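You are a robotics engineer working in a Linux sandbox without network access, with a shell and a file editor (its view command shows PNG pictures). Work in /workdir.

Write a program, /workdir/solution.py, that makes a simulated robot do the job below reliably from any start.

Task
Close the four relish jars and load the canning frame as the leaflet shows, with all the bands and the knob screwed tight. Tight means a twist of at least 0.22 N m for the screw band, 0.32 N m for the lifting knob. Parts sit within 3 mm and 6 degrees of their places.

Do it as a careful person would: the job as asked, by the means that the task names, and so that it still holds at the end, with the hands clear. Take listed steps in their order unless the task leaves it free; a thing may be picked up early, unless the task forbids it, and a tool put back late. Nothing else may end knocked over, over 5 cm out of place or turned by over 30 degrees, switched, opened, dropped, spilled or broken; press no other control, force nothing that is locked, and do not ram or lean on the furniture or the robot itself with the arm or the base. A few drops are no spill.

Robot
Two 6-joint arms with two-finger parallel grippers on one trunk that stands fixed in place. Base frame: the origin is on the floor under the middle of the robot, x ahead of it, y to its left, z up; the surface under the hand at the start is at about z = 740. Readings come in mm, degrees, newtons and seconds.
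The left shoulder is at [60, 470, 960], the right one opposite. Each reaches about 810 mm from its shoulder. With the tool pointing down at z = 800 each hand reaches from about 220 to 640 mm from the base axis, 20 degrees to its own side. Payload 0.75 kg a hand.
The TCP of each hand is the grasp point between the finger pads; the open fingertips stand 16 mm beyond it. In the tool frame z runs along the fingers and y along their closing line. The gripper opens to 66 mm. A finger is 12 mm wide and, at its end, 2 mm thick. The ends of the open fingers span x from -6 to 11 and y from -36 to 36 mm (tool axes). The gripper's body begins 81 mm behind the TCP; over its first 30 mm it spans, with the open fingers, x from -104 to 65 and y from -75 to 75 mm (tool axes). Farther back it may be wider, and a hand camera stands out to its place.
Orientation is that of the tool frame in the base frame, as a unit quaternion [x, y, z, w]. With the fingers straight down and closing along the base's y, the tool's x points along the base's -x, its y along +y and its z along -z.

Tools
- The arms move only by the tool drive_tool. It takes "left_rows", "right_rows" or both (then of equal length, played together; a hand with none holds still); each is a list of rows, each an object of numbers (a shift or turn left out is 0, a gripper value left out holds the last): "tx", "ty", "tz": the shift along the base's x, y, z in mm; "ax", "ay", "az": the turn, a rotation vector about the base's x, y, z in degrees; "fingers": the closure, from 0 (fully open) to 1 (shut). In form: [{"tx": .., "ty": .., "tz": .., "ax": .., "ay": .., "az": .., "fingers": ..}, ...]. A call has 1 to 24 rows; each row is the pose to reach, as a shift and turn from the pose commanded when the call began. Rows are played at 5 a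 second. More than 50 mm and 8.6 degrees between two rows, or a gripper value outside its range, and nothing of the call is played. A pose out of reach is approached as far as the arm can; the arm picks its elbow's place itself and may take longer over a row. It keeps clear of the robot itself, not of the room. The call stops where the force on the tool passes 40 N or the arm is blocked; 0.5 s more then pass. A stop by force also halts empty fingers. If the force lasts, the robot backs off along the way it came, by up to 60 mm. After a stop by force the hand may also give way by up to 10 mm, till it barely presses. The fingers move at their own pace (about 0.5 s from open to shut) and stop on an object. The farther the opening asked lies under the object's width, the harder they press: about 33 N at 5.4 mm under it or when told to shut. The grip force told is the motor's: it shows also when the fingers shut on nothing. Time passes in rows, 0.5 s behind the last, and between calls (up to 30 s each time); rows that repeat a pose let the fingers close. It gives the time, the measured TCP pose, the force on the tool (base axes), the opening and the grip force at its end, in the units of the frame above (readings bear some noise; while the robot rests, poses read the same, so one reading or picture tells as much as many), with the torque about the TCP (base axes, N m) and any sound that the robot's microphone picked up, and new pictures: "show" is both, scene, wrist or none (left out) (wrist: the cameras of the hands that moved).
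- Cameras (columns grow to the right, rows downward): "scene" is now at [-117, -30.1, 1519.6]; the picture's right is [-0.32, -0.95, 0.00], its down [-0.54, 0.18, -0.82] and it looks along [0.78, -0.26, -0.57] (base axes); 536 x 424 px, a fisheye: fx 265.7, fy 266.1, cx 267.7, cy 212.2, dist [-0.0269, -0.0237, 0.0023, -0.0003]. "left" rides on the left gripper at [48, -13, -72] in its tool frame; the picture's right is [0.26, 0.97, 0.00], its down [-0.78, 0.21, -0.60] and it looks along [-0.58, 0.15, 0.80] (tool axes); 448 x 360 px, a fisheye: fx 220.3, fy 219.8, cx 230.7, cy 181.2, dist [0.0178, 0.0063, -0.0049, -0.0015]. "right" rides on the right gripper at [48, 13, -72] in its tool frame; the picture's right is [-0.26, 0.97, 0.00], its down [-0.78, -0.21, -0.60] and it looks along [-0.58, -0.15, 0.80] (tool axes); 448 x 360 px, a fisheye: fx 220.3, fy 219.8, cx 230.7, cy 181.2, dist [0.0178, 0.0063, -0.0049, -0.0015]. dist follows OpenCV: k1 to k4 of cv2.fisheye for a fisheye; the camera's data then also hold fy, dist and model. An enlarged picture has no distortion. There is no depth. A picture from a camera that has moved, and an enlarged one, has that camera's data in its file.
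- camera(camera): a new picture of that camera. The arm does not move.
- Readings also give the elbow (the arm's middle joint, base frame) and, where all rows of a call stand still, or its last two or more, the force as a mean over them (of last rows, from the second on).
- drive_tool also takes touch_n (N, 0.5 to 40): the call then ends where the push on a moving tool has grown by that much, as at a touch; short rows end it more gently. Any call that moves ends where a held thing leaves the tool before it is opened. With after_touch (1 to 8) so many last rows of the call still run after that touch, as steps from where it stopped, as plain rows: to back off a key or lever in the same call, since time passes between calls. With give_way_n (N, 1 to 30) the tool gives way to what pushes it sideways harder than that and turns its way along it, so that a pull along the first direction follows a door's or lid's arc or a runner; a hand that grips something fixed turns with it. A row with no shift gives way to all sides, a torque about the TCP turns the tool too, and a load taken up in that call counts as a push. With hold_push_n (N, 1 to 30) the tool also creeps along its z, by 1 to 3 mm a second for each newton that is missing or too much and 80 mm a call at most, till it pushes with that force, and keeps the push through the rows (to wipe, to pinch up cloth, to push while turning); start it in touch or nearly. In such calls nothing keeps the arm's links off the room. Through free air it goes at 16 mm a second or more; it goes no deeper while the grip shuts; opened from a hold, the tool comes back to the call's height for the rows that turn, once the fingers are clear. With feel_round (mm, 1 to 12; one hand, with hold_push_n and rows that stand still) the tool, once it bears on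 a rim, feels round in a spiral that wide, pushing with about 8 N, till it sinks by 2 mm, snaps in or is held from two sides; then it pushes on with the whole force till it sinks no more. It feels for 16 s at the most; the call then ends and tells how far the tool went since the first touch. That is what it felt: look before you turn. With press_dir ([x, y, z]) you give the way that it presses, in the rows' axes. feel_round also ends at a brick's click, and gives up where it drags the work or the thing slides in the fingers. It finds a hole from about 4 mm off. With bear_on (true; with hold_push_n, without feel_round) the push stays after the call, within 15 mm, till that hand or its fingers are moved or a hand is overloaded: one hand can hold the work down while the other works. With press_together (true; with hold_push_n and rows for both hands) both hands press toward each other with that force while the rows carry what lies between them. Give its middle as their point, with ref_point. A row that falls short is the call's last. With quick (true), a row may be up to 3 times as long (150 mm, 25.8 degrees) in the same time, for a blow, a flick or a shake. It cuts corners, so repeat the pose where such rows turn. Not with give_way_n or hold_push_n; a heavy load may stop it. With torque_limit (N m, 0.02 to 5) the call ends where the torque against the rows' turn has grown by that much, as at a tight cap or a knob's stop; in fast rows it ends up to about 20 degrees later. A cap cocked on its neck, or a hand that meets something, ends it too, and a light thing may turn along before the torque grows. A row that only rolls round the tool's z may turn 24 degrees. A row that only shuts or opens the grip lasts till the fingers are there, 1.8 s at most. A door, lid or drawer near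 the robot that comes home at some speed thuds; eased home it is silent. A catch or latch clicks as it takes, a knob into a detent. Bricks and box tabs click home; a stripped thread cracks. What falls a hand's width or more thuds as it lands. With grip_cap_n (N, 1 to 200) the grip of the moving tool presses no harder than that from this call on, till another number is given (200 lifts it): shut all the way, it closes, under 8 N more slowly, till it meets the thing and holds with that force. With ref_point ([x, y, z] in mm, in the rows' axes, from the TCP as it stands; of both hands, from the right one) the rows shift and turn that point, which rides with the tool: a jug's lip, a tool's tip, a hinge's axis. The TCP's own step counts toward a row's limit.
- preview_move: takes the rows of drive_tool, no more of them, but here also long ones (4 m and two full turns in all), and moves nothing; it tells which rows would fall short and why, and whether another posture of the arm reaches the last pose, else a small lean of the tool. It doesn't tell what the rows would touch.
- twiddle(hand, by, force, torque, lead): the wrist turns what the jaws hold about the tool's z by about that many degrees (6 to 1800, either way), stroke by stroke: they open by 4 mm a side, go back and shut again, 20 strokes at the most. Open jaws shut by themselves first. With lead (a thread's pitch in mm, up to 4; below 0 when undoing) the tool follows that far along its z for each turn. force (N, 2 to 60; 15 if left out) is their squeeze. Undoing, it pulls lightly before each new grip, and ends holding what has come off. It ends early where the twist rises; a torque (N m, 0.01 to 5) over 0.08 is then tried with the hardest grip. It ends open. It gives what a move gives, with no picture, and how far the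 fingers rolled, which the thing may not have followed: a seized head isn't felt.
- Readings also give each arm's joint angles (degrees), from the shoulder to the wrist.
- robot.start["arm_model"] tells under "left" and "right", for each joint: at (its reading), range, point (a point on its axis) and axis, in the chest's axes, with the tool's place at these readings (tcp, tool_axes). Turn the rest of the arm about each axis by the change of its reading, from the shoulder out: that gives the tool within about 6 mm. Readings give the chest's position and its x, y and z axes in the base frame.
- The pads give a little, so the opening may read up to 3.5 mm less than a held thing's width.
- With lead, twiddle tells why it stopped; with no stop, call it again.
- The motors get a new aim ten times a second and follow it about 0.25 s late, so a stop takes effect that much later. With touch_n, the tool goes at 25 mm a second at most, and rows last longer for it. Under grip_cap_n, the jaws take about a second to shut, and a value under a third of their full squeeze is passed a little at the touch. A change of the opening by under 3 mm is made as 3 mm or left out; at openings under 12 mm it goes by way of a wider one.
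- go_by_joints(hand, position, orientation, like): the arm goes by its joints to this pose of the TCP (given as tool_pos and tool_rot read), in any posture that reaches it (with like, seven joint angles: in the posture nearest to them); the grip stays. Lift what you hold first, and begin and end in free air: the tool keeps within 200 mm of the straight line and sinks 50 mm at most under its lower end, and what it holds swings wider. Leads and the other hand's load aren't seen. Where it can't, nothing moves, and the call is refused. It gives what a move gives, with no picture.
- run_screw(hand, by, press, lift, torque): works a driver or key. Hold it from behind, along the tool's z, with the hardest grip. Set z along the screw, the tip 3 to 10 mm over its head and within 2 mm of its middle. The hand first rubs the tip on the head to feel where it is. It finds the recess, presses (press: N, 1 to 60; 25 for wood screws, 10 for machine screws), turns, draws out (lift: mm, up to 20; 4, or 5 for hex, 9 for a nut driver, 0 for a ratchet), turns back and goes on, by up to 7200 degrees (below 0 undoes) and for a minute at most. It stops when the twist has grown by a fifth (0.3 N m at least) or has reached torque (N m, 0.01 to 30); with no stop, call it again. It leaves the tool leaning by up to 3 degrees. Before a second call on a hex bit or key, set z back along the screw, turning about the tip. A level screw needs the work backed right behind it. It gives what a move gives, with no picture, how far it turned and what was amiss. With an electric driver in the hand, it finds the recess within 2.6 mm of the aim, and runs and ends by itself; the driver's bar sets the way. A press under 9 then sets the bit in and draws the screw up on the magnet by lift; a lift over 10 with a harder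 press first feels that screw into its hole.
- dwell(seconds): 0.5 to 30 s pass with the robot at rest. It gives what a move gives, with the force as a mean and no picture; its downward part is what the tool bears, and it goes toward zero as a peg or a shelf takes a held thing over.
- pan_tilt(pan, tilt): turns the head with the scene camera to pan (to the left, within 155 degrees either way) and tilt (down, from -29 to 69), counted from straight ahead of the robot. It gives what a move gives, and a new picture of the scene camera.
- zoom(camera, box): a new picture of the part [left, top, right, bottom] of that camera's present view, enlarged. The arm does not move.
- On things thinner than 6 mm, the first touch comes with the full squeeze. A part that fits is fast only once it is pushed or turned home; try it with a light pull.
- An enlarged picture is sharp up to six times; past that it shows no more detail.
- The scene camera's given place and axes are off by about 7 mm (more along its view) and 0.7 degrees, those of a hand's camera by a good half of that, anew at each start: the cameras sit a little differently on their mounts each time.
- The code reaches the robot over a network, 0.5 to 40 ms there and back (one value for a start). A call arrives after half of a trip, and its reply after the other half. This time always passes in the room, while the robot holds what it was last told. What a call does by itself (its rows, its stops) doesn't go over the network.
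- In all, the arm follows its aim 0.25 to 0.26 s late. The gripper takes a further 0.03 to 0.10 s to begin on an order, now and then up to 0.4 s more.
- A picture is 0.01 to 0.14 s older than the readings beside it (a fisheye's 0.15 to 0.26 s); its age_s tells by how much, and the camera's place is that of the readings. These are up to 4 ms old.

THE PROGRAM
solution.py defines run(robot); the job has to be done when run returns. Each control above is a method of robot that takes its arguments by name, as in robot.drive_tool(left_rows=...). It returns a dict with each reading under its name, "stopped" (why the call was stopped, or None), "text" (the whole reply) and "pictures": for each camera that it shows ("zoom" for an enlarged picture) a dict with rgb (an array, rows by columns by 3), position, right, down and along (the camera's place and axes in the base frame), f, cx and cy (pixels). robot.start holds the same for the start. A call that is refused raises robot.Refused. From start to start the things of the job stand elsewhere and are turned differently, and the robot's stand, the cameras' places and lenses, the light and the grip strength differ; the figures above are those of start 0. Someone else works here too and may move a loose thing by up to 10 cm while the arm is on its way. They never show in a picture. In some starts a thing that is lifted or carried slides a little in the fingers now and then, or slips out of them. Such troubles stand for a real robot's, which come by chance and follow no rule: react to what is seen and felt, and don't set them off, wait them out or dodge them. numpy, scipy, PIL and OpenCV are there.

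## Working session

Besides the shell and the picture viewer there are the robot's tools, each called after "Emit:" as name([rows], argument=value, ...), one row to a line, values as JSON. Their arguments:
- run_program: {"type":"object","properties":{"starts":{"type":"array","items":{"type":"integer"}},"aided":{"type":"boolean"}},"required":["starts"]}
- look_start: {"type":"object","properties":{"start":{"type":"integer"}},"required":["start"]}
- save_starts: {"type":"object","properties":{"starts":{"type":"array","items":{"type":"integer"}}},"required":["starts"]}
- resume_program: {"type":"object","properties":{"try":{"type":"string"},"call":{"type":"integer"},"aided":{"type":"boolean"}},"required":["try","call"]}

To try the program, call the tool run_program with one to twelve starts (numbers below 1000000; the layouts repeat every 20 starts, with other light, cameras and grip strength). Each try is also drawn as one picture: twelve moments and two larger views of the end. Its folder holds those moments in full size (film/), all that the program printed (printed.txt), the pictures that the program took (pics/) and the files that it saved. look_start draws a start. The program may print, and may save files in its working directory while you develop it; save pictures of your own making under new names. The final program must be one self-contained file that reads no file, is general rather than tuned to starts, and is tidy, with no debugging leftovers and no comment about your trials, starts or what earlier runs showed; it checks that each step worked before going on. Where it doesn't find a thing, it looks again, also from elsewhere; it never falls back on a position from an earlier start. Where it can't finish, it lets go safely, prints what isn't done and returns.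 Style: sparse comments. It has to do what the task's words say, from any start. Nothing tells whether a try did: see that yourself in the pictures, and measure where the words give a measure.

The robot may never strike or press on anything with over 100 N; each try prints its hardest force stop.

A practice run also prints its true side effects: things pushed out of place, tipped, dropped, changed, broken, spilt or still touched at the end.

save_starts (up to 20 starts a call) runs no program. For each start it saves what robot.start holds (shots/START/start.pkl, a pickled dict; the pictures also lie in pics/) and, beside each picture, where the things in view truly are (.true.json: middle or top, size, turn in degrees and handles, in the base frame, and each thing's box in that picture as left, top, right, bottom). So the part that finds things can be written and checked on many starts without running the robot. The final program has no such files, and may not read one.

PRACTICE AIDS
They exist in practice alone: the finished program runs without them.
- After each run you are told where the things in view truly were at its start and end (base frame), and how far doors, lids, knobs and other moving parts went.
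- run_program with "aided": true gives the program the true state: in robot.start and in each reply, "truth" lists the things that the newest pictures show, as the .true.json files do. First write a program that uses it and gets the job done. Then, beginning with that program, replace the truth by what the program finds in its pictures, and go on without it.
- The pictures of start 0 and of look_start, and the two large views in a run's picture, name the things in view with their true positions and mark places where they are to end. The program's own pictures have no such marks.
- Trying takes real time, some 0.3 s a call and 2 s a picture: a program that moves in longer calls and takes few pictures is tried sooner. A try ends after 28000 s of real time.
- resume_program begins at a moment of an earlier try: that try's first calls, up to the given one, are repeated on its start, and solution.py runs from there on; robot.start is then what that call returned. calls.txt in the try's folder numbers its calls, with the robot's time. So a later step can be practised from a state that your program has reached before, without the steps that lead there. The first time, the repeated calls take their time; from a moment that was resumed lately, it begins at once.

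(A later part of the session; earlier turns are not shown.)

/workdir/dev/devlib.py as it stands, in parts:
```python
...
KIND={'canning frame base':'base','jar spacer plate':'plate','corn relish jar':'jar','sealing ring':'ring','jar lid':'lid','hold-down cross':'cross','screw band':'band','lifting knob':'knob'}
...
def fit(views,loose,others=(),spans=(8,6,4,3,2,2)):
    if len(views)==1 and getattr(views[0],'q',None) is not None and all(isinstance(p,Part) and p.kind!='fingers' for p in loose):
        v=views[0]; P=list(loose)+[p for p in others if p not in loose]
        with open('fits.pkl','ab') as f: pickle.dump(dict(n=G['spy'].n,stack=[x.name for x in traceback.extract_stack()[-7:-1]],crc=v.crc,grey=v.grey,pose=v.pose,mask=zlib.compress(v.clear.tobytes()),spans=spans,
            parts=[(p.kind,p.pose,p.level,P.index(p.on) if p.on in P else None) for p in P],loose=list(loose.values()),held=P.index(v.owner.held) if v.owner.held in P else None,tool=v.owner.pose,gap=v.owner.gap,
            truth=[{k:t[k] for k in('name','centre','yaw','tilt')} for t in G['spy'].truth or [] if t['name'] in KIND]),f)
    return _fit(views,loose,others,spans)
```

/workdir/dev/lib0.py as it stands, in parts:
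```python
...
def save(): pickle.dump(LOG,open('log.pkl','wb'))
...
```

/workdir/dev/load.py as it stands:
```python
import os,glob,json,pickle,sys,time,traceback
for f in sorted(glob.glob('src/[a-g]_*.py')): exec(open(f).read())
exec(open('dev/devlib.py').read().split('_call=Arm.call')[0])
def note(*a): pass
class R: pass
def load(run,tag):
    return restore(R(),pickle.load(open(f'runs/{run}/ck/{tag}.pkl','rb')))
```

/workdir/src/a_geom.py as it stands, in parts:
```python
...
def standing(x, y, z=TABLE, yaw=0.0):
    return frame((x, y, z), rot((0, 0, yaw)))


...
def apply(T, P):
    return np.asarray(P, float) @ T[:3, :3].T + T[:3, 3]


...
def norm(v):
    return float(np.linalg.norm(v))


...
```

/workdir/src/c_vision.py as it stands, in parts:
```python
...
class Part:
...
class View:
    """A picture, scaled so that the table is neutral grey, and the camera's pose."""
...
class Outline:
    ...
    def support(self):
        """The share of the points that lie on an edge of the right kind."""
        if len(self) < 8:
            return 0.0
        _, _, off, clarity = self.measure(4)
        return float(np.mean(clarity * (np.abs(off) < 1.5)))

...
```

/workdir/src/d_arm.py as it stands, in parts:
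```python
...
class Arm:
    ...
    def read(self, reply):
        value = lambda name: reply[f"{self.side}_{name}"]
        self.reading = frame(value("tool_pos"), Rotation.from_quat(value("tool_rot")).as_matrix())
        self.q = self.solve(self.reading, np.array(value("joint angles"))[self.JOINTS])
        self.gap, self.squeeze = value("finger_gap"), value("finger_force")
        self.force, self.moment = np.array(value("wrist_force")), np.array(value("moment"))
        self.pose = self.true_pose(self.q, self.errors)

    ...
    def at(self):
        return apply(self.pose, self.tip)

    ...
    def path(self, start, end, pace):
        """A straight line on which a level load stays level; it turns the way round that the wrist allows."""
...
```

```bash
cd /workdir && cat src/c_vision.py
```

```text
# ---------------------------------------------------------------- fitting shapes to pictures

class Part:
    def __init__(self, kind, pose, shape=None):
        self.kind, self.pose = kind, pose
        self.shape, self.bulk = shape or SHAPES[kind], BULKS.get(kind)
        self.level, self.on, self.done = TABLE, None, False

    @property
    def at(self):
        return self.pose[:3, 3]

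    @property
    def bearers(self):
        """The part itself and all that it rests on."""
        return [self] + (self.on.bearers if self.on else [])


class View:
    """A picture, scaled so that the table is neutral grey, and the camera's pose."""

    def __init__(self, picture, grey=None):
        self.rgb = cv2.GaussianBlur(picture["rgb"].astype(np.float32), (0, 0), .7)
        if grey is not None:
            self.rgb /= np.float32(grey)
        self.size = np.array(self.rgb.shape[1::-1])
        self.focal = np.array([picture["f"], picture.get("fy", picture["f"])])
        self.centre = np.array([picture["cx"], picture["cy"]])
        self.dist = picture.get("dist")
        self.pose = camera_pose(picture)
        blank = np.pad(picture["rgb"].max(2) <= 6, 1, constant_values=True).astype(np.uint8)
        patches = cv2.connectedComponents(blank)[1]
        self.clear = cv2.erode(np.uint8(patches != patches[0, 0]), np.ones((5, 5), np.uint8))[1:-1, 1:-1].copy()

    @property
    def eye(self):
        return self.pose[:3, 3]

    def pixels(self, P):
        P = (P - self.eye) @ self.pose[:3, :3]
        if self.dist is None:
            scale = 1 / np.maximum(P[..., 2], 1e-3)
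        else:
            r = np.maximum(np.hypot(P[..., 0], P[..., 1]), 1e-6)
            t = np.minimum(np.arctan2(r, P[..., 2]), 1.5)
            scale = t * np.polyval(np.r_[self.dist[::-1], 1], t * t) / r
        return P[..., :2] * scale[..., None] * self.focal + self.centre

    def box(self, point, radius):
        half = int(np.clip(radius / norm(point - self.eye) * self.focal[0], 30, 150))
        middle = np.clip(self.pixels(np.array(point, float)), half, self.size - half).astype(int)
        return [*(middle - half).tolist(), *(middle + half).tolist()]

    def sample(self, uv, image=None):
        uv = np.clip(uv, -9, 9999).astype(np.float32)
        return cv2.remap(self.rgb if image is None else image, uv[..., 0], uv[..., 1], cv2.INTER_LINEAR)

    def faces(self, part):
        r, h = part.shape.radius * .7, part.shape.height
        P = apply(part.pose, [(0, 0, 0), (0, 0, h), (r, 0, h), (-r, 0, h), (0, r, h), (0, -r, h)])
        return bool(self.shows(self.pixels(P)[None]).any())

    def hide(self, corners):
        """Leaves out what lies behind the hull of these points."""
        t = np.linspace(0, 1, 7)[:, None, None, None]
        uv = self.pixels((corners[:, None] * t + corners * (1 - t)).reshape(-1, 3))
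        cv2.fillConvexPoly(self.clear, cv2.convexHull(np.clip(uv, -3000, 3000).astype(np.int32)), 0)

    def shows(self, uv):
        return self.sample(uv.reshape(-1, uv.shape[-2], 2), self.clear).reshape(uv.shape[:-1]) > 0


def first_hits(eye, P, parts):
    """Material, owner and depth beyond P of what the rays from the eye through P meet."""
    rays = unit(P - eye)
    material, owner, depth = np.zeros(len(P), int), np.full(len(P), -1), np.full(len(P), 1e3)
    for k, part in enumerate(parts):
        shape = part.shape
        to_middle = apply(part.pose, (0, 0, shape.height / 2)) - P
        reach, abreast = np.hypot(shape.radius, shape.height / 2), np.sum(to_middle * rays, 1)
        near = np.flatnonzero((np.linalg.norm(np.cross(to_middle, rays), axis=1) < reach) & (abreast < reach + 90))
        if not len(near):
            continue
        depths = np.c_[abreast[near, None] + np.arange(-reach, reach, 1.4), np.tile(np.arange(-10, 10, .5), (len(near), 1))]
        start, way = apply(inv(part.pose), P[near]), rays[near] @ part.pose[:3, :3]
        met = shape.material(start[:, None] + way[:, None] * depths[..., None])
        depths[(met == 0) | (depths < -np.linalg.norm(P[near] - eye, axis=1)[:, None])] = 1e3
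        first = np.arange(len(near)), depths.argmin(1)
        nearer = depths[first] < depth[near]
        i = near[nearer]
        material[i], owner[i], depth[i] = met[first][nearer], k, depths[first][nearer]
    return material, owner, depth


class Outline:
    """The edge points of a part that a view should show, and the colour step at each."""

    def __init__(self, view, part, others=(), every=1):
        self.view, self.part = view, part
        parts = [part] + [p for p in others if p is not part]
        local, along = part.shape.edges(apply(inv(part.pose), view.eye))
        shown = np.flatnonzero(view.shows(view.pixels(apply(part.pose, local))[None])[0])[::every]
        local, along = local[shown], along[shown]
        P = apply(part.pose, local)
        side = unit(np.cross(P - view.eye, along @ part.pose[:3, :3].T))
        (m0, o0, d0), (m1, o1, d1) = (first_hits(view.eye, P + s * .4 * side, parts) for s in (1, -1))
        keep = (np.where(d0 < d1, o0, o1) == 0) & (np.minimum(d0, d1) < 4) & (np.maximum(d0, d1) > -1) & (m0 != m1)
        step = (COLOURS[m0] - COLOURS[m1])[keep]
        hue = step - step.mean(1, keepdims=True)
        tinted = np.linalg.norm(hue, axis=1) > .25
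        step[tinted] = hue[tinted] + .15 * (step - hue)[tinted]
        self.cue = unit(step)
        self.either_way = np.isin(np.maximum(m0, m1)[keep], (METAL, FLANK, GLASS, MIRROR))
        self.cue[self.either_way] = 3 ** -.5
        self.local, self.along, self.side = local[keep], along[keep], side[keep] @ part.pose[:3, :3]

    def __len__(self):
        return len(self.local)

    def project(self):
        pose, view = self.part.pose, self.view
        P = apply(pose, self.local)
        uv = view.pixels(P)
        slope = np.stack([view.pixels(P + .1 * e) - uv for e in np.eye(3)], 2) * 10
        tangent = unit(np.einsum("nij,nj->ni", slope, self.along @ pose[:3, :3].T))
        normal = tangent[:, ::-1] * (1, -1)
        gain = np.einsum("ni,nij->nj", normal, slope)
        sign = np.sign(np.sum(gain * (self.side @ pose[:3, :3].T), 1))[:, None]
        return P, uv, normal * sign, gain * sign

    def strength(self, ahead, behind):
        rise = np.sum((ahead - behind) * self.cue[:, None], 2) / ((ahead + behind).mean(2) / 2 + .25)
        return np.where(self.either_way[:, None], np.abs(rise), rise)

    def measure(self, span):
        """For each point, how many pixels off its edge lies, and how distinct it is."""
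        P, uv, normal, gain = self.project()
        steps = np.arange(-span - 2, span + 3.)
        spots = uv[:, None] + normal[:, None] * steps[:, None]
        colours, shown = self.view.sample(spots), self.view.shows(spots)
        rise = np.sum((colours[:, 2:] - colours[:, :-2]) * self.cue[:, None], 2)
        rise /= colours.mean((1, 2))[:, None] + .25
        rise = np.where(self.either_way[:, None], np.abs(rise), rise) * shown[:, 1:-1]
        peak = (rise[:, 1:-1] >= rise[:, :-2]) & (rise[:, 1:-1] > rise[:, 2:])
        best = (rise[:, 1:-1] * peak * np.exp(-.5 * (steps[2:-2] / span) ** 2)).argmax(1)
        n = np.arange(len(P))
        a, b, c = (rise[n, best + k] for k in range(3))
        off = steps[best + 2] + np.clip(.5 * (c - a) / np.maximum(2 * b - a - c, 1e-6), -.5, .5)
        return P, gain, off, np.clip(b * peak[n, best] / .08 - .25, 0, 1)

    def support(self):
        """The share of the points that lie on an edge of the right kind."""
        if len(self) < 8:
            return 0.0
        _, _, off, clarity = self.measure(4)
        return float(np.mean(clarity * (np.abs(off) < 1.5)))

    def scores(self, shifts, width):
        """Edge evidence for the part moved by each of the shifts."""
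        P, _, normal, _ = self.project()
        uv = self.view.pixels(P[:, None] + shifts)
        image = cv2.GaussianBlur(self.view.rgb, (0, 0), .6 * width)
        ahead, behind = (self.view.sample(uv + s * width * normal[:, None], image) for s in (1, -1))
        return np.mean(np.tanh(self.strength(ahead, behind) / .25) * self.view.shows(uv), 0)


def square_grid(half, step):
    ticks = np.arange(-half, half + step / 2, step)
    x, y = np.meshgrid(ticks, ticks)
    return np.c_[x.ravel(), y.ravel(), np.zeros(x.size)]


def seek(views, parts, others, half):
    """The level shift, up to half either way, that lays the parts best on the pictures."""
    outlines = [o for o in (Outline(v, p, others) for v in views for p in parts if v.faces(p)) if len(o) > 8]
    if not outlines:
        return np.zeros(3)
    step = max(1.0, half / 14)
    shifts = square_grid(half, step)
    width = max(1.5, step * views[0].focal[0] / norm(parts[0].at - views[0].eye))
    scores = np.average([o.scores(shifts, width) for o in outlines], 0, [len(o) for o in outlines])
    return shifts[np.argmax(scores - .07 * np.linalg.norm(shifts, axis=1) / half)]


def fit(views, loose, others=(), spans=(8, 6, 4, 3, 2, 2)):
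    """Moves parts and views till the parts' edges lie on the pictures' edges.

    loose maps each to its prior: a pose and the spread of its six coordinates. A part takes along what it bears.
    Returns the outlines and the covariance that is left."""
    column = {thing: slice(6 * k, 6 * k + 6) for k, thing in enumerate(loose)}
    stiffness = np.concatenate([1 / np.square(np.array(spread, float)) for _, spread in loose.values()])
    priors = {thing: pose for thing, (pose, _) in loose.items()}
    parts = [p for p in loose if isinstance(p, Part)]
    scene = parts + [p for p in others if p not in loose]
    outlines, hessian = [], np.diag(stiffness)
    for turn, span in enumerate(spans):
        if turn in (0, len(spans) // 2):
            outlines = [Outline(v, p, scene) for v in views for p in parts if v.faces(p)]
            outlines = [o for o in outlines if len(o) > 5]
        if not outlines:
            break
        rows, offs, weights = [], [], []
        for o in outlines:
            P, gain, off, clarity = o.measure(span)
            row = np.zeros((len(P), len(stiffness)))
            for part in (p for p in o.part.bearers if p in loose):
                row[:, column[part]] = np.c_[gain, np.radians(np.cross(P - part.at, gain))]
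            if o.view in column:
                row[:, column[o.view]] = -np.c_[gain, np.radians(np.cross(P - o.view.eye, gain))]
            rows.append(row), offs.append(off), weights.append(clarity)
        A, off, clarity = np.vstack(rows), np.concatenate(offs), np.concatenate(weights)
        strayed = np.concatenate([offset(thing.pose, priors[thing]) for thing in loose])
        step = np.zeros(len(stiffness))
        for scale in np.array([.8, .5, .35, .3]) * span:
            w = clarity / (1 + ((off - A @ step) / scale) ** 2) ** 2 / max(1.0, span / 3) ** 2
            hessian = A.T @ (A * w[:, None]) + np.diag(stiffness)
            step = np.linalg.solve(hessian, A.T @ (w * off) - stiffness * strayed)
        for thing in loose:
            motion = nudged(thing.pose, step[column[thing]]) @ inv(thing.pose)
            thing.pose = motion @ thing.pose
            for rider in (p for p in parts if thing in p.bearers[1:]):
                rider.pose, priors[rider] = motion @ rider.pose, motion @ priors[rider]
    return outlines, inv(hessian)


def agreement(outlines, parts):
    """The share of the parts' edge points that the pictures bear out."""
    own = [o for o in outlines if o.part in parts]
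    return sum(o.support() * len(o) for o in own) / max(sum(len(o) for o in own), 25)


def resting(part, aside, rise):
    """The prior of a part whose place is known to within so much; only a loose ring may lie aslant."""
    if part.kind == "ring" and not part.on:
        return part.pose, (aside, aside, 3, 10, 10, .1)
    return upright(part.pose, part.level), (aside, aside, rise, rise / 4, rise / 4, 5)


def likely_places(views, kind, area):
    """Poses within an area at which the pictures most resemble a part, best first."""
    radius = SHAPES[kind].radius
    step, half = (2.0, 60) if radius < 50 else (4.0, 112)
    yaws = np.arange(-45, 45, 6) if kind in SQUARE else [0]
    shifts, found = square_grid(half, step), []
    for middle in lattice(*(np.c_[area + [[half], [-half]], [TABLE + 5 * (kind == "ring")] * 2]), 2 * half):
        view = min(views, key=lambda v: norm(v.pixels(middle) / v.size - .5))
        width = max(1.5, .8 * step * view.focal[0] / norm(middle - view.eye))
        for yaw in yaws:
            outline = Outline(view, Part(kind, standing(*middle, yaw)), every=4 if kind in SQUARE else 2)
            if len(outline) > 15:
                scores = outline.scores(shifts, width).astype(np.float32)
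                peaks = scores == cv2.dilate(scores.reshape(int(len(shifts) ** .5), -1), np.ones((7, 7))).ravel()
                found += [(scores[k], (*(middle + shifts[k]), yaw)) for k in np.argsort(-scores * peaks)[:8]]
    return (standing(*place) for _, place in sorted(found, reverse=True))
```

```bash
cd /workdir && cat >> dev/load.py <<'E'
import zlib
from PIL import Image
def stream(f):
    out=[]
    with open(f,'rb') as h:
        while True:
            try: out.append(pickle.load(h))
            except EOFError: return out
_idx={}
def picture(run,crc):
    if run not in _idx:
        c=f'tmp/crc_{run}.pkl'
        if not os.path.exists(c): pickle.dump({zlib.crc32(np.ascontiguousarray(np.array(Image.open(f).convert('RGB'))).tobytes()):f for f in glob.glob(f'runs/{run}/pics/*.png')},open(c,'wb'))
        _idx[run]=pickle.load(open(c,'rb'))
    f=_idx[run].get(crc)
    if not f: return None
    d=json.load(open(f[:-4]+'.json')); d['rgb']=np.array(Image.open(f).convert('RGB')); return d
def rebuild(run,r):
    p=picture(run,r['crc'])
    if p is None: return None
    v=View(p,r['grey']); v.pose=r['pose']; v.clear=np.frombuffer(zlib.decompress(r['mask']),np.uint8).reshape(v.clear.shape).copy()
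    P=[Part(k,T) for k,T,l,o in r['parts']]
    for p,(k,T,l,o) in zip(P,r['parts']): p.level=l; p.on=None if o is None else P[o]
    return v,P,dict(zip(P,r['loose']))
def true_of(r,p):
    c=[t for t in r['truth'] if KIND.get(t['name'])==p.kind]
    t=min(c,key=lambda t:norm(t['centre'][:2]-p.at[:2])) if c else None
    return t if t and norm(t['centre'][:2]-p.at[:2])<25 else None
E
cat > tmp/t.py <<'E'
exec(open('dev/load.py').read())
np.set_printoptions(precision=2)
rows=[]
for s in 1,4,6,12,13,16:
    run=f'064_start{s}'
    for r in stream(f'runs/{run}/fits.pkl'):
        if 'centre_jar' not in r['stack']: continue
        x=rebuild(run,r)
        if x is None: print('nopic',run,r['n']); continue
        v,P,loose=x
        jar=[p for p in loose if p.kind=='jar' and loose[p][1][0]==3][0]; plate=jar.on; base=plate.on
        O,_=fit([v],loose,P,r['spans'])
        tj,tp,tb=(true_of(r,p) for p in (jar,plate,base))
        if not(tj and tp and tb): continue
        def off(at,B): 
            q=apply(inv(B),at)[:2]; return B[:2,:2]@(q-41*np.sign(q))
        S=lambda t: standing(*t['centre'],t['yaw'])
        row=np.r_[off(jar.at,plate.pose),off(jar.at,base.pose),off(np.array(tj['centre']),S(tp)),off(np.array(tj['centre']),S(tb))]; rows.append(row)
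        print(s,r['n'],row,[(o.part.kind,len(o),round(o.support(),1)) for o in O if o.part in(jar,plate,base) or o.part.on is jar])
R=np.array(rows); np.save('tmp/centre.npy',R)
for a,b in (0,4),(2,6),(0,6):
    e=R[:,a:a+2]-R[:,b:b+2]; print(e.mean(0),e.std(0),np.polyfit(R[:,a:a+2].ravel(),R[:,b:b+2].ravel(),1))
E
time python tmp/t.py | sed 's/  */ /g' | tail -60
```

```text
1 1002 [ 1.34 -1.33 1.71 -1.59 0.58 -1.63 0.58 -2.63] [('base', 56, 0.9), ('plate', 175, 0.8), ('jar', 84, 1.0), ('band', 193, 0.8)]
1 1016 [ 0.6 0.2 1.01 -0.29 -0.42 0.37 -0.42 -0.63] [('base', 53, 0.9), ('plate', 162, 0.7), ('jar', 70, 1.0), ('band', 202, 0.8)]
1 1186 [-1.25 2.28 -0.95 2.64 -0.63 2.42 -0.63 2.42] [('base', 26, 0.7), ('plate', 97, 0.6), ('jar', 25, 0.8), ('band', 204, 0.9)]
1 1202 [-0.59 -0.46 -0.41 0.26 -0.63 0.42 -0.63 0.42] [('base', 30, 0.8), ('plate', 111, 0.6), ('jar', 26, 0.8), ('band', 204, 0.8)]
1 1349 [ 1.08 -0.95 1.02 -0.82 1.42 -1.37 1.42 -1.37] [('base', 30, 0.7), ('plate', 138, 0.7), ('jar', 80, 0.8), ('band', 197, 0.8)]
1 1367 [ 0.9 -0.21 0.78 -0.38 0.42 -1.37 0.42 -1.37] [('base', 29, 0.7), ('plate', 136, 0.7), ('jar', 76, 0.8), ('band', 197, 0.8)]
1 1498 [ 1.6 -1.2 2.17 -2.2 0.63 -2.42 1.63 -2.42] [('base', 51, 0.8), ('plate', 194, 0.8), ('jar', 83, 0.9), ('band', 192, 0.8)]
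1 1512 [ 1.08 -0.23 1.7 -1.41 0.63 -1.42 1.63 -1.42] [('base', 51, 0.8), ('plate', 193, 0.8), ('jar', 77, 0.9), ('band', 195, 0.8)]
4 1074 [ 1.24 -1.19 0.89 -1.48 0.72 -1.71 0.72 -2.71] [('base', 23, 0.7), ('plate', 94, 0.7), ('jar', 68, 1.0), ('band', 207, 0.8)]
4 1089 [ 0.13 0.64 0.15 0.38 -0.28 0.29 -0.28 -0.71] [('base', 20, 0.8), ('plate', 99, 0.7), ('jar', 65, 1.0), ('band', 206, 0.8)]
4 1256 [-0.67 1.61 -1.05 2.41 -1. 1. -1.72 1.71] [('base', 98, 0.8), ('plate', 198, 0.8), ('jar', 60, 0.9), ('band', 194, 0.8)]
4 1273 [-0.58 0.63 -0.98 1.71 -1. -0. -1.72 0.71] [('base', 102, 0.8), ('plate', 183, 0.8), ('jar', 51, 1.0), ('band', 206, 0.8)]
4 1413 [-1.25 -0.96 -1.61 -0.2 -1.29 -1.28 -1.29 -1.28] [('base', 40, 0.7), ('plate', 127, 0.8), ('band', 205, 0.7)]
4 1430 [ 0.39 0.79 0.02 1.44 -0.29 0.72 -0.29 0.72] [('base', 41, 0.7), ('plate', 143, 0.7), ('jar', 69, 0.9), ('band', 207, 0.7)]
4 1553 [-0.64 -1.03 -1.04 -0.37 -1. -1. -1.71 -1.72] [('base', 57, 0.3), ('plate', 134, 0.6), ('jar', 6, 0.0), ('band', 207, 0.8)]
4 1569 [ 0.12 1.31 -0.45 1.75 -0. 1. -0.71 0.28] [('base', 57, 0.4), ('plate', 148, 0.6), ('jar', 72, 1.0), ('band', 204, 0.8)]
4 1582 [ 0.46 1.03 -0.13 1.26 0. 0. -0.71 -0.72] [('base', 56, 0.4), ('plate', 149, 0.6), ('jar', 70, 1.0), ('band', 206, 0.8)]
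6 1081 [ 0.48 -0.93 0.78 -1.8 -0.31 -1.3 -0.31 -2.3 ] [('base', 48, 0.9), ('plate', 211, 0.8), ('jar', 78, 0.8), ('band', 194, 0.8)]
6 1219 [-1.27 -0.84 -1.39 -1.44 -1.7 -0.31 -1.7 -1.31] [('base', 29, 0.8), ('plate', 112, 0.7), ('jar', 54, 0.8), ('band', 190, 0.8)]
6 1235 [-0.19 0.47 -0.5 -0.18 -0.7 0.69 -0.7 -0.31] [('base', 29, 0.7), ('plate', 116, 0.7), ('jar', 62, 0.9), ('band', 194, 0.8)]
6 1412 [-1.15 1.65 -1.64 1.65 -1.69 2.3 -1.69 2.3 ] [('base', 29, 0.8), ('plate', 88, 0.6), ('jar', 56, 0.6), ('band', 190, 0.8)]
6 1429 [-1.23 0.78 -1.69 1.46 -1.69 1.3 -1.69 1.3 ] [('base', 30, 0.9), ('plate', 96, 0.7), ('jar', 50, 0.8), ('band', 198, 0.8)]
6 1443 [-0.9 0.24 -1.36 1.2 -1.69 1.3 -1.69 1.3 ] [('base', 31, 0.8), ('plate', 96, 0.7), ('jar', 54, 0.8), ('band', 195, 0.8)]
6 1580 [ 1.3 -1.5 1.18 -1.62 0.7 -1.69 0.7 -2.69] [('base', 62, 0.9), ('plate', 181, 0.8), ('jar', 85, 0.9), ('band', 192, 0.9)]
6 1600 [-0.39 0.64 -0.5 0.36 -1.3 0.31 -1.3 -0.69] [('base', 65, 0.9), ('plate', 155, 0.8), ('jar', 63, 0.9), ('band', 191, 0.8)]
12 924 [-1. -1.12 -1.58 -1.82 -1.11 -1.31 -1.92 -1.91] [('base', 58, 0.8), ('plate', 154, 0.8), ('band', 177, 0.8)]
12 946 [-0.56 0.46 -1.16 -0.35 -1.11 -0.31 -1.92 -0.91] [('base', 63, 0.9), ('plate', 154, 0.8), ('jar', 15, 0.8), ('band', 182, 0.8)]
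12 1090 [-0.97 -0.84 -0.88 -1.79 -1.69 -0.11 -1.09 -1.92] [('base', 54, 0.9), ('plate', 178, 0.7), ('band', 181, 0.8)]
12 1105 [ 1.27 0.82 1.38 -0.13 0.31 0.89 0.91 -0.92] [('base', 54, 0.9), ('plate', 193, 0.8), ('jar', 62, 1.0), ('band', 204, 0.8)]
12 1127 [ 1.49 0.1 1.61 -0.89 1.31 0.89 1.91 -0.92] [('base', 53, 0.9), ('plate', 190, 0.8), ('jar', 70, 1.0), ('band', 204, 0.8)]
12 1281 [-1.06 -0.25 -1.09 -0.92 -1.08 -1.09 -1.08 -2.09] [('base', 31, 0.8), ('plate', 135, 0.7), ('jar', 17, 0.7), ('band', 177, 0.8)]
12 1460 [-1.33 2.4 -1.71 2.59 -1.31 1.11 -1.91 1.92] [('base', 31, 0.9), ('plate', 119, 0.6), ('jar', 49, 0.8), ('band', 205, 0.8)]
12 1479 [-1.71 -0.18 -2. 0.55 -1.31 -0.89 -1.91 -0.08] [('base', 32, 0.8), ('plate', 111, 0.6), ('jar', 20, 0.6), ('band', 181, 0.7)]
12 1496 [ 0.48 -0.76 0.02 0.27 0.69 -0.89 0.09 -0.08] [('base', 33, 0.9), ('plate', 111, 0.6), ('jar', 25, 0.8), ('band', 186, 0.8)]
13 1062 [-1.09 -0.71 -1. -2.07 -0.58 -0.73 -0.58 -1.73] [('base', 53, 0.9), ('plate', 199, 0.8), ('band', 176, 0.8)]
13 1081 [ 0.59 0.6 0.69 -0.72 0.42 0.27 0.42 -0.73] [('base', 50, 0.9), ('plate', 215, 0.8), ('jar', 22, 1.0), ('band', 202, 0.8)]
13 1214 [-0.72 -1.1 -0.94 -1.51 -0.42 -1.27 -0.42 -2.27] [('base', 32, 0.8), ('plate', 78, 0.7), ('jar', 12, 0.9), ('band', 183, 0.8)]
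13 1229 [ 1.07 0.45 0.85 0.16 1.58 -0.27 1.58 -1.27] [('base', 31, 0.8), ('plate', 97, 0.7), ('jar', 66, 1.0), ('band', 206, 0.8)]
13 1362 [-0.68 -0.76 -0.81 -1.53 -2.27 -1.58 -2.27 -1.58] [('base', 32, 0.8), ('plate', 113, 0.7), ('jar', 10, 1.0), ('band', 177, 0.7)]
13 1498 [ 0.78 -1.11 0.7 -1.9 1.27 -0.42 1.27 -1.42] [('base', 69, 0.9), ('plate', 163, 0.8), ('jar', 15, 0.9), ('band', 180, 0.8)]
13 1515 [-0.06 1.26 -0.16 0.58 -0.73 1.58 -0.73 0.58] [('base', 70, 0.9), ('plate', 162, 0.8), ('jar', 28, 0.9), ('band', 204, 0.8)]
13 1538 [0.21 0.69 0.32 0.39 0.27 0.58 0.27 0.58] [('base', 70, 0.9), ('plate', 172, 0.8), ('jar', 59, 1.0), ('band', 204, 0.8)]
16 987 [-1.93 -0.55 -2.27 -1.02 -1.66 -1.32 -1.66 -2.32] [('base', 26, 0.8), ('plate', 72, 0.7), ('jar', 24, 0.5), ('band', 184, 0.8)]
16 1000 [ 0.59 0.4 0.02 0.01 0.34 0.68 0.34 -0.32] [('base', 23, 0.8), ('plate', 84, 0.7), ('jar', 26, 1.0), ('band', 202, 0.8)]
16 1142 [-1.58 -0.77 -2.11 -1.41 -2.68 -0.66 -2.68 -0.66] [('base', 43, 0.9), ('plate', 156, 0.8), ('band', 177, 0.7)]
16 1157 [ 0.6 0.7 -0.15 0.04 -0.68 0.34 -0.68 0.34] [('base', 43, 0.9), ('plate', 163, 0.8), ('jar', 24, 0.8), ('band', 186, 0.8)]
16 1298 [-0.87 -0.58 -0.97 -1.42 -1.34 -1.68 -1.34 -1.68] [('base', 50, 0.9), ('plate', 188, 0.7), ('band', 177, 0.8)]
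16 1438 [-0.69 -1.27 -0.67 -1.94 -1.32 -1.34 -1.32 -2.34] [('base', 32, 0.7), ('plate', 121, 0.6), ('band', 178, 0.8)]
16 1453 [ 0.15 0.24 0.24 -0.59 -0.32 -0.34 -0.32 -1.34] [('base', 32, 0.7), ('plate', 123, 0.7), ('jar', 20, 0.9), ('band', 184, 0.8)]
[0.36 0.22] [0.49 0.59] [ 0.95 -0.29]
[0.27 0.48] [0.49 0.6 ] [ 0.93 -0.39]
[0.42 0.73] [0.55 0.74] [ 1.1 -0.57]
real	0m48.420s
user	0m57.164s
sys	0m2.238s
```

```bash
cd /workdir && cat > tmp/t.py <<'E'
exec(open('dev/load.py').read())
from collections import defaultdict
D=defaultdict(list)
for run in sorted(glob.glob('runs/064_*')):
    T=stream(run+'/trace.pkl')
    for a,b in zip(T,T[1:]):
        if 'close_on' in a['stack'] and 'set_fingers' in a['stack'] and b['held']: D[b['held']].append((a['gap'],b['gap']))
for k,v in D.items():
    v=np.array(v); print(k,len(v),np.percentile(v[:,0],[0,3,50,97,100]),np.percentile(v[:,1],[0,3,50,97,100]))
print(sorted(D['ring']))
E
python tmp/t.py | cut -c1-900; grep -h "at grasp" runs/064_*/log.txt | sed -E 's/.*at grasp ([a-z]+).*\) \[ *([-0-9.]+) +([-0-9.]+) +([-0-9.]+) *\].*/\1 \4/' | python -c "
import sys,numpy as np,collections
D=collections.defaultdict(list)
for l in sys.stdin: k,v=l.split(); D[k].append(float(v))
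for k,v in D.items(): print(k,len(v),np.percentile(v,[0,5,25,50,75,100]).round(1))"; cat src/a_geom.py | sed -n 1,101p; cat ed.py; sed -n 172,200p src/g_job.py
```

```text
plate 15 [18.9 18.9 19.2 19.5 19.5] [18.6 18.7 19.2 19.5 19.5]
jar 52 [54.5 54.5 54.9 55.2 55.3] [48.6 54.5 54.9 55.2 55.3]
ring 70 [2.2 2.4 3.4 3.7 4.9] [2.2 2.4 3.4 3.7 3.7]
lid 56 [44.8 44.9 45.2 45.6 45.6] [44.8 44.9 45.2 45.6 45.6]
band 47 [51.5 51.5 52.2 52.5 52.5] [51.5 51.5 52.2 52.5 52.5]
cross 16 [23.3 23.3 23.4 23.6 23.6] [23.3 23.3 23.4 23.6 23.6]
knob 15 [34.1 34.1 34.3 34.6 34.6] [34.1 34.1 34.3 34.6 34.6]
[(2.2, 2.2), (2.3, 2.3), (2.4, 2.4), (2.4, 2.4), (2.4, 2.4), (2.5, 2.5), (2.5, 2.5), (2.9, 2.7), (2.9, 2.9), (3.0, 3.0), (3.2, 3.2), (3.2, 3.2), (3.2, 3.2), (3.2, 3.2), (3.3, 3.3), (3.3, 3.3), (3.3, 3.3), (3.3, 3.3), (3.3, 3.3), (3.3, 3.3), (3.4, 3.2), (3.4, 3.2), (3.4, 3.4), (3.4, 3.4), (3.4, 3.4), (3.4, 3.4), (3.4, 3.4), (3.4, 3.4), (3.4, 3.4), (3.4, 3.4), (3.4, 3.4), (3.4, 3.4), (3.4, 3.4), (3.4, 3.4), (3.4, 3.4), (3.4, 3.4), (3.4, 3.4), (3.4, 3.4), (3.4, 3.4), (3.4, 3.4), (3.4, 3.4), (3.5, 3.2), (3.5, 3.2), (3.5, 3.5), (3.5, 3.5), (3.5, 3.5), (3.5, 3.5), (3.5, 3.5), (3.5, 3.5), (3.5, 3.5), (3.5, 3.5), (3.5, 3.5), (3.5, 3.5), (3.5, 3.5), (3.5, 3.5), (3.5, 3.5), (3.6, 3.4), (3.6, 3.6), (3.6, 3.6), (3.6, 3.6), (3.6, 3.6), (3.6, 3.6), (3.6, 3.6), (3.6, 3.6), (3.6, 3.6), (3.7, 3.7), (3.7, 3.7), (3.7, 3.7), (3.7, 3.7), (4.9, 3.2)]
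base 37 [-5.4 -3.6 -1.6 -0.8 -0.2  0.4]
plate 15 [-1.3 -1.2 -1.  -0.2  0.   0.3]
jar 52 [-2.9 -2.3 -1.  -0.4  0.1  0.4]
ring 74 [-3.  -2.3 -0.9 -0.2  0.2  1.4]
lid 56 [-4.7 -3.1 -1.3 -0.4  0.   0.4]
band 47 [-3.2 -2.7 -1.4 -0.9 -0.2  0.4]
cross 18 [-4.1 -3.7 -2.5 -0.8 -0.7  0.4]
knob 15 [-3.1 -2.3 -1.4 -1.1 -0.7  0.3]
from contextlib import suppress
from functools import lru_cache
from itertools import islice
from typing import NamedTuple

import cv2
import numpy as np
from numpy.linalg import inv
from scipy.optimize import least_squares
from scipy.spatial.transform import Rotation

TABLE = 740.0
UP = np.array([0.0, 0.0, 1.0])


# ---------------------------------------------------------------- geometry

def rot(vector):
    return cv2.Rodrigues(np.radians(np.array(vector, float)))[0]


def rotvec(R):
    return np.degrees(Rotation.from_matrix(R).as_rotvec())


def frame(p=(0, 0, 0), R=None):
    T = np.eye(4)
    T[:3, 3] = p
    if R is not None:
        T[:3, :3] = R
    return T


def standing(x, y, z=TABLE, yaw=0.0):
    return frame((x, y, z), rot((0, 0, yaw)))


def up(T, height):
    return frame(T[:3, 3] + height * UP, T[:3, :3])


def apply(T, P):
    return np.asarray(P, float) @ T[:3, :3].T + T[:3, 3]


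def unit(v):
    return v / np.maximum(np.linalg.norm(v, axis=-1, keepdims=True), 1e-9)


def norm(v):
    return float(np.linalg.norm(v))


def nudged(T, step):
    """The frame shifted (mm) and turned about its origin (degrees), in outer axes."""
    return frame(T[:3, 3] + step[:3], rot(step[3:]) @ T[:3, :3])


def offset(T, origin):
    return np.r_[T[:3, 3] - origin[:3, 3], rotvec(T[:3, :3] @ origin[:3, :3].T)]


def yaw_of(T):
    return float(np.degrees(np.arctan2(T[1, 0] - T[0, 1], T[0, 0] + T[1, 1])))


def upright(T, z):
    return standing(T[0, 3], T[1, 3], z, yaw_of(T))


def tilt_of(T):
    return float(np.degrees(np.arccos(np.clip(T[2, 2], -1, 1))))


def wrap(angle, period=360.0):
    return (angle + period / 2) % period - period / 2


def bearing(v):
    return float(np.degrees(np.arctan2(v[1], v[0])))


def heading(angle):
    return np.array([np.cos(np.radians(angle)), np.sin(np.radians(angle)), 0.0])


def line(start, end, shift, turn):
    """Poses from just after start up to end, in steps no longer than these."""
    way = offset(end, start)
    n = int(max(1, np.ceil(norm(way[:3]) / shift), np.ceil(norm(way[3:]) / turn)))
    return [nudged(start, way * k / n) for k in range(1, n + 1)]


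def pointing(facing, lean=0.0, roll=0.0):
    """The tool's axes: fingers down, leaning toward that bearing, and rolled about themselves."""
    return rot((0, 0, facing)) @ rot((0, 180 - lean, 0)) @ rot((0, 0, roll))


def camera_pose(picture):
    axes = np.array([picture["right"], picture["down"], picture["along"]]).T
    return frame(picture["position"], Rotation.from_matrix(axes).as_matrix())
import glob
def sub(f,a,b,n=1):
    f=glob.glob(f'/workdir/src/{f}_*.py')[0] if len(f)==1 else f
    s=open(f).read(); assert a in s,(f,a); open(f,'w').write(s.replace(a,b,n))
def between(f,a,b,new):
    f=glob.glob(f'/workdir/src/{f}_*.py')[0] if len(f)==1 else f
    s=open(f).read(); i=s.index(a); j=s.index(b,i+1) if b else len(s); open(f,'w').write(s[:i]+new+s[j:])
        arm, base, plate = self.left, self.one("base"), self.candidates("plate")[0]
        if norm((plate.at - base.at)[:2]) > 150:
            self.drag(25)
        seat, yaw = lambda: self.seat("plate", base), lambda: yaw_of(base.pose)
        self.fetch([plate], seat(), yaw(), 50, 90)
        point = self.insert(self.bring(seat, 84, self.sight_frame, yaw), 84, 2.6, 9)
        self.push_home(point, 16)
        self.leave(base, 90, 9.5 * (arm.at[2] > point[2] + 6))

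    def swivel(self, plate, turn):
        """Turns the plate about the post, by pushing on the wall of a hole with the shut fingers."""
        arm, points = self.left, hand_points(0)
        axes = [pointing(f, lean, roll) for lean in (0, 20, 35) for f in FACINGS[::2] for roll in (0, 180)]
        poses = [frame(apply(plate.pose, (*hole, 21)) - R @ (3, 0, 16), R) for hole in HOLES for R in axes]
        _, k = self.best(arm, poses, points[points[:, 2] < -12], [3 * norm(T[:2, 2]) for T in poses])
        if k is None:
            raise Trouble("the frame is out of the left hand's reach")
        T, middle = poses[k], apply(poses[k], (3, 0, 16))
        way = np.sign(turn) * unit(np.cross(UP, middle - plate.at))
        tips = apply(T, points) - middle
        play = 28.8 - np.max(tips[tips[:, 2] < 10] @ way)
        self.travel(arm, up(T, 24), 0)
        arm.lower(apply(T, arm.tip), 4)
        arm.move(frame((play + abs(turn)) * way) @ T, 2)
        note("swivel", turn, play, (arm.at - apply(T, arm.tip)) @ way, arm.force)
        arm.move(T, 10)
        arm.move(up(T, 105), 15, fingers=0)

    def check_plate(self, plate):
```

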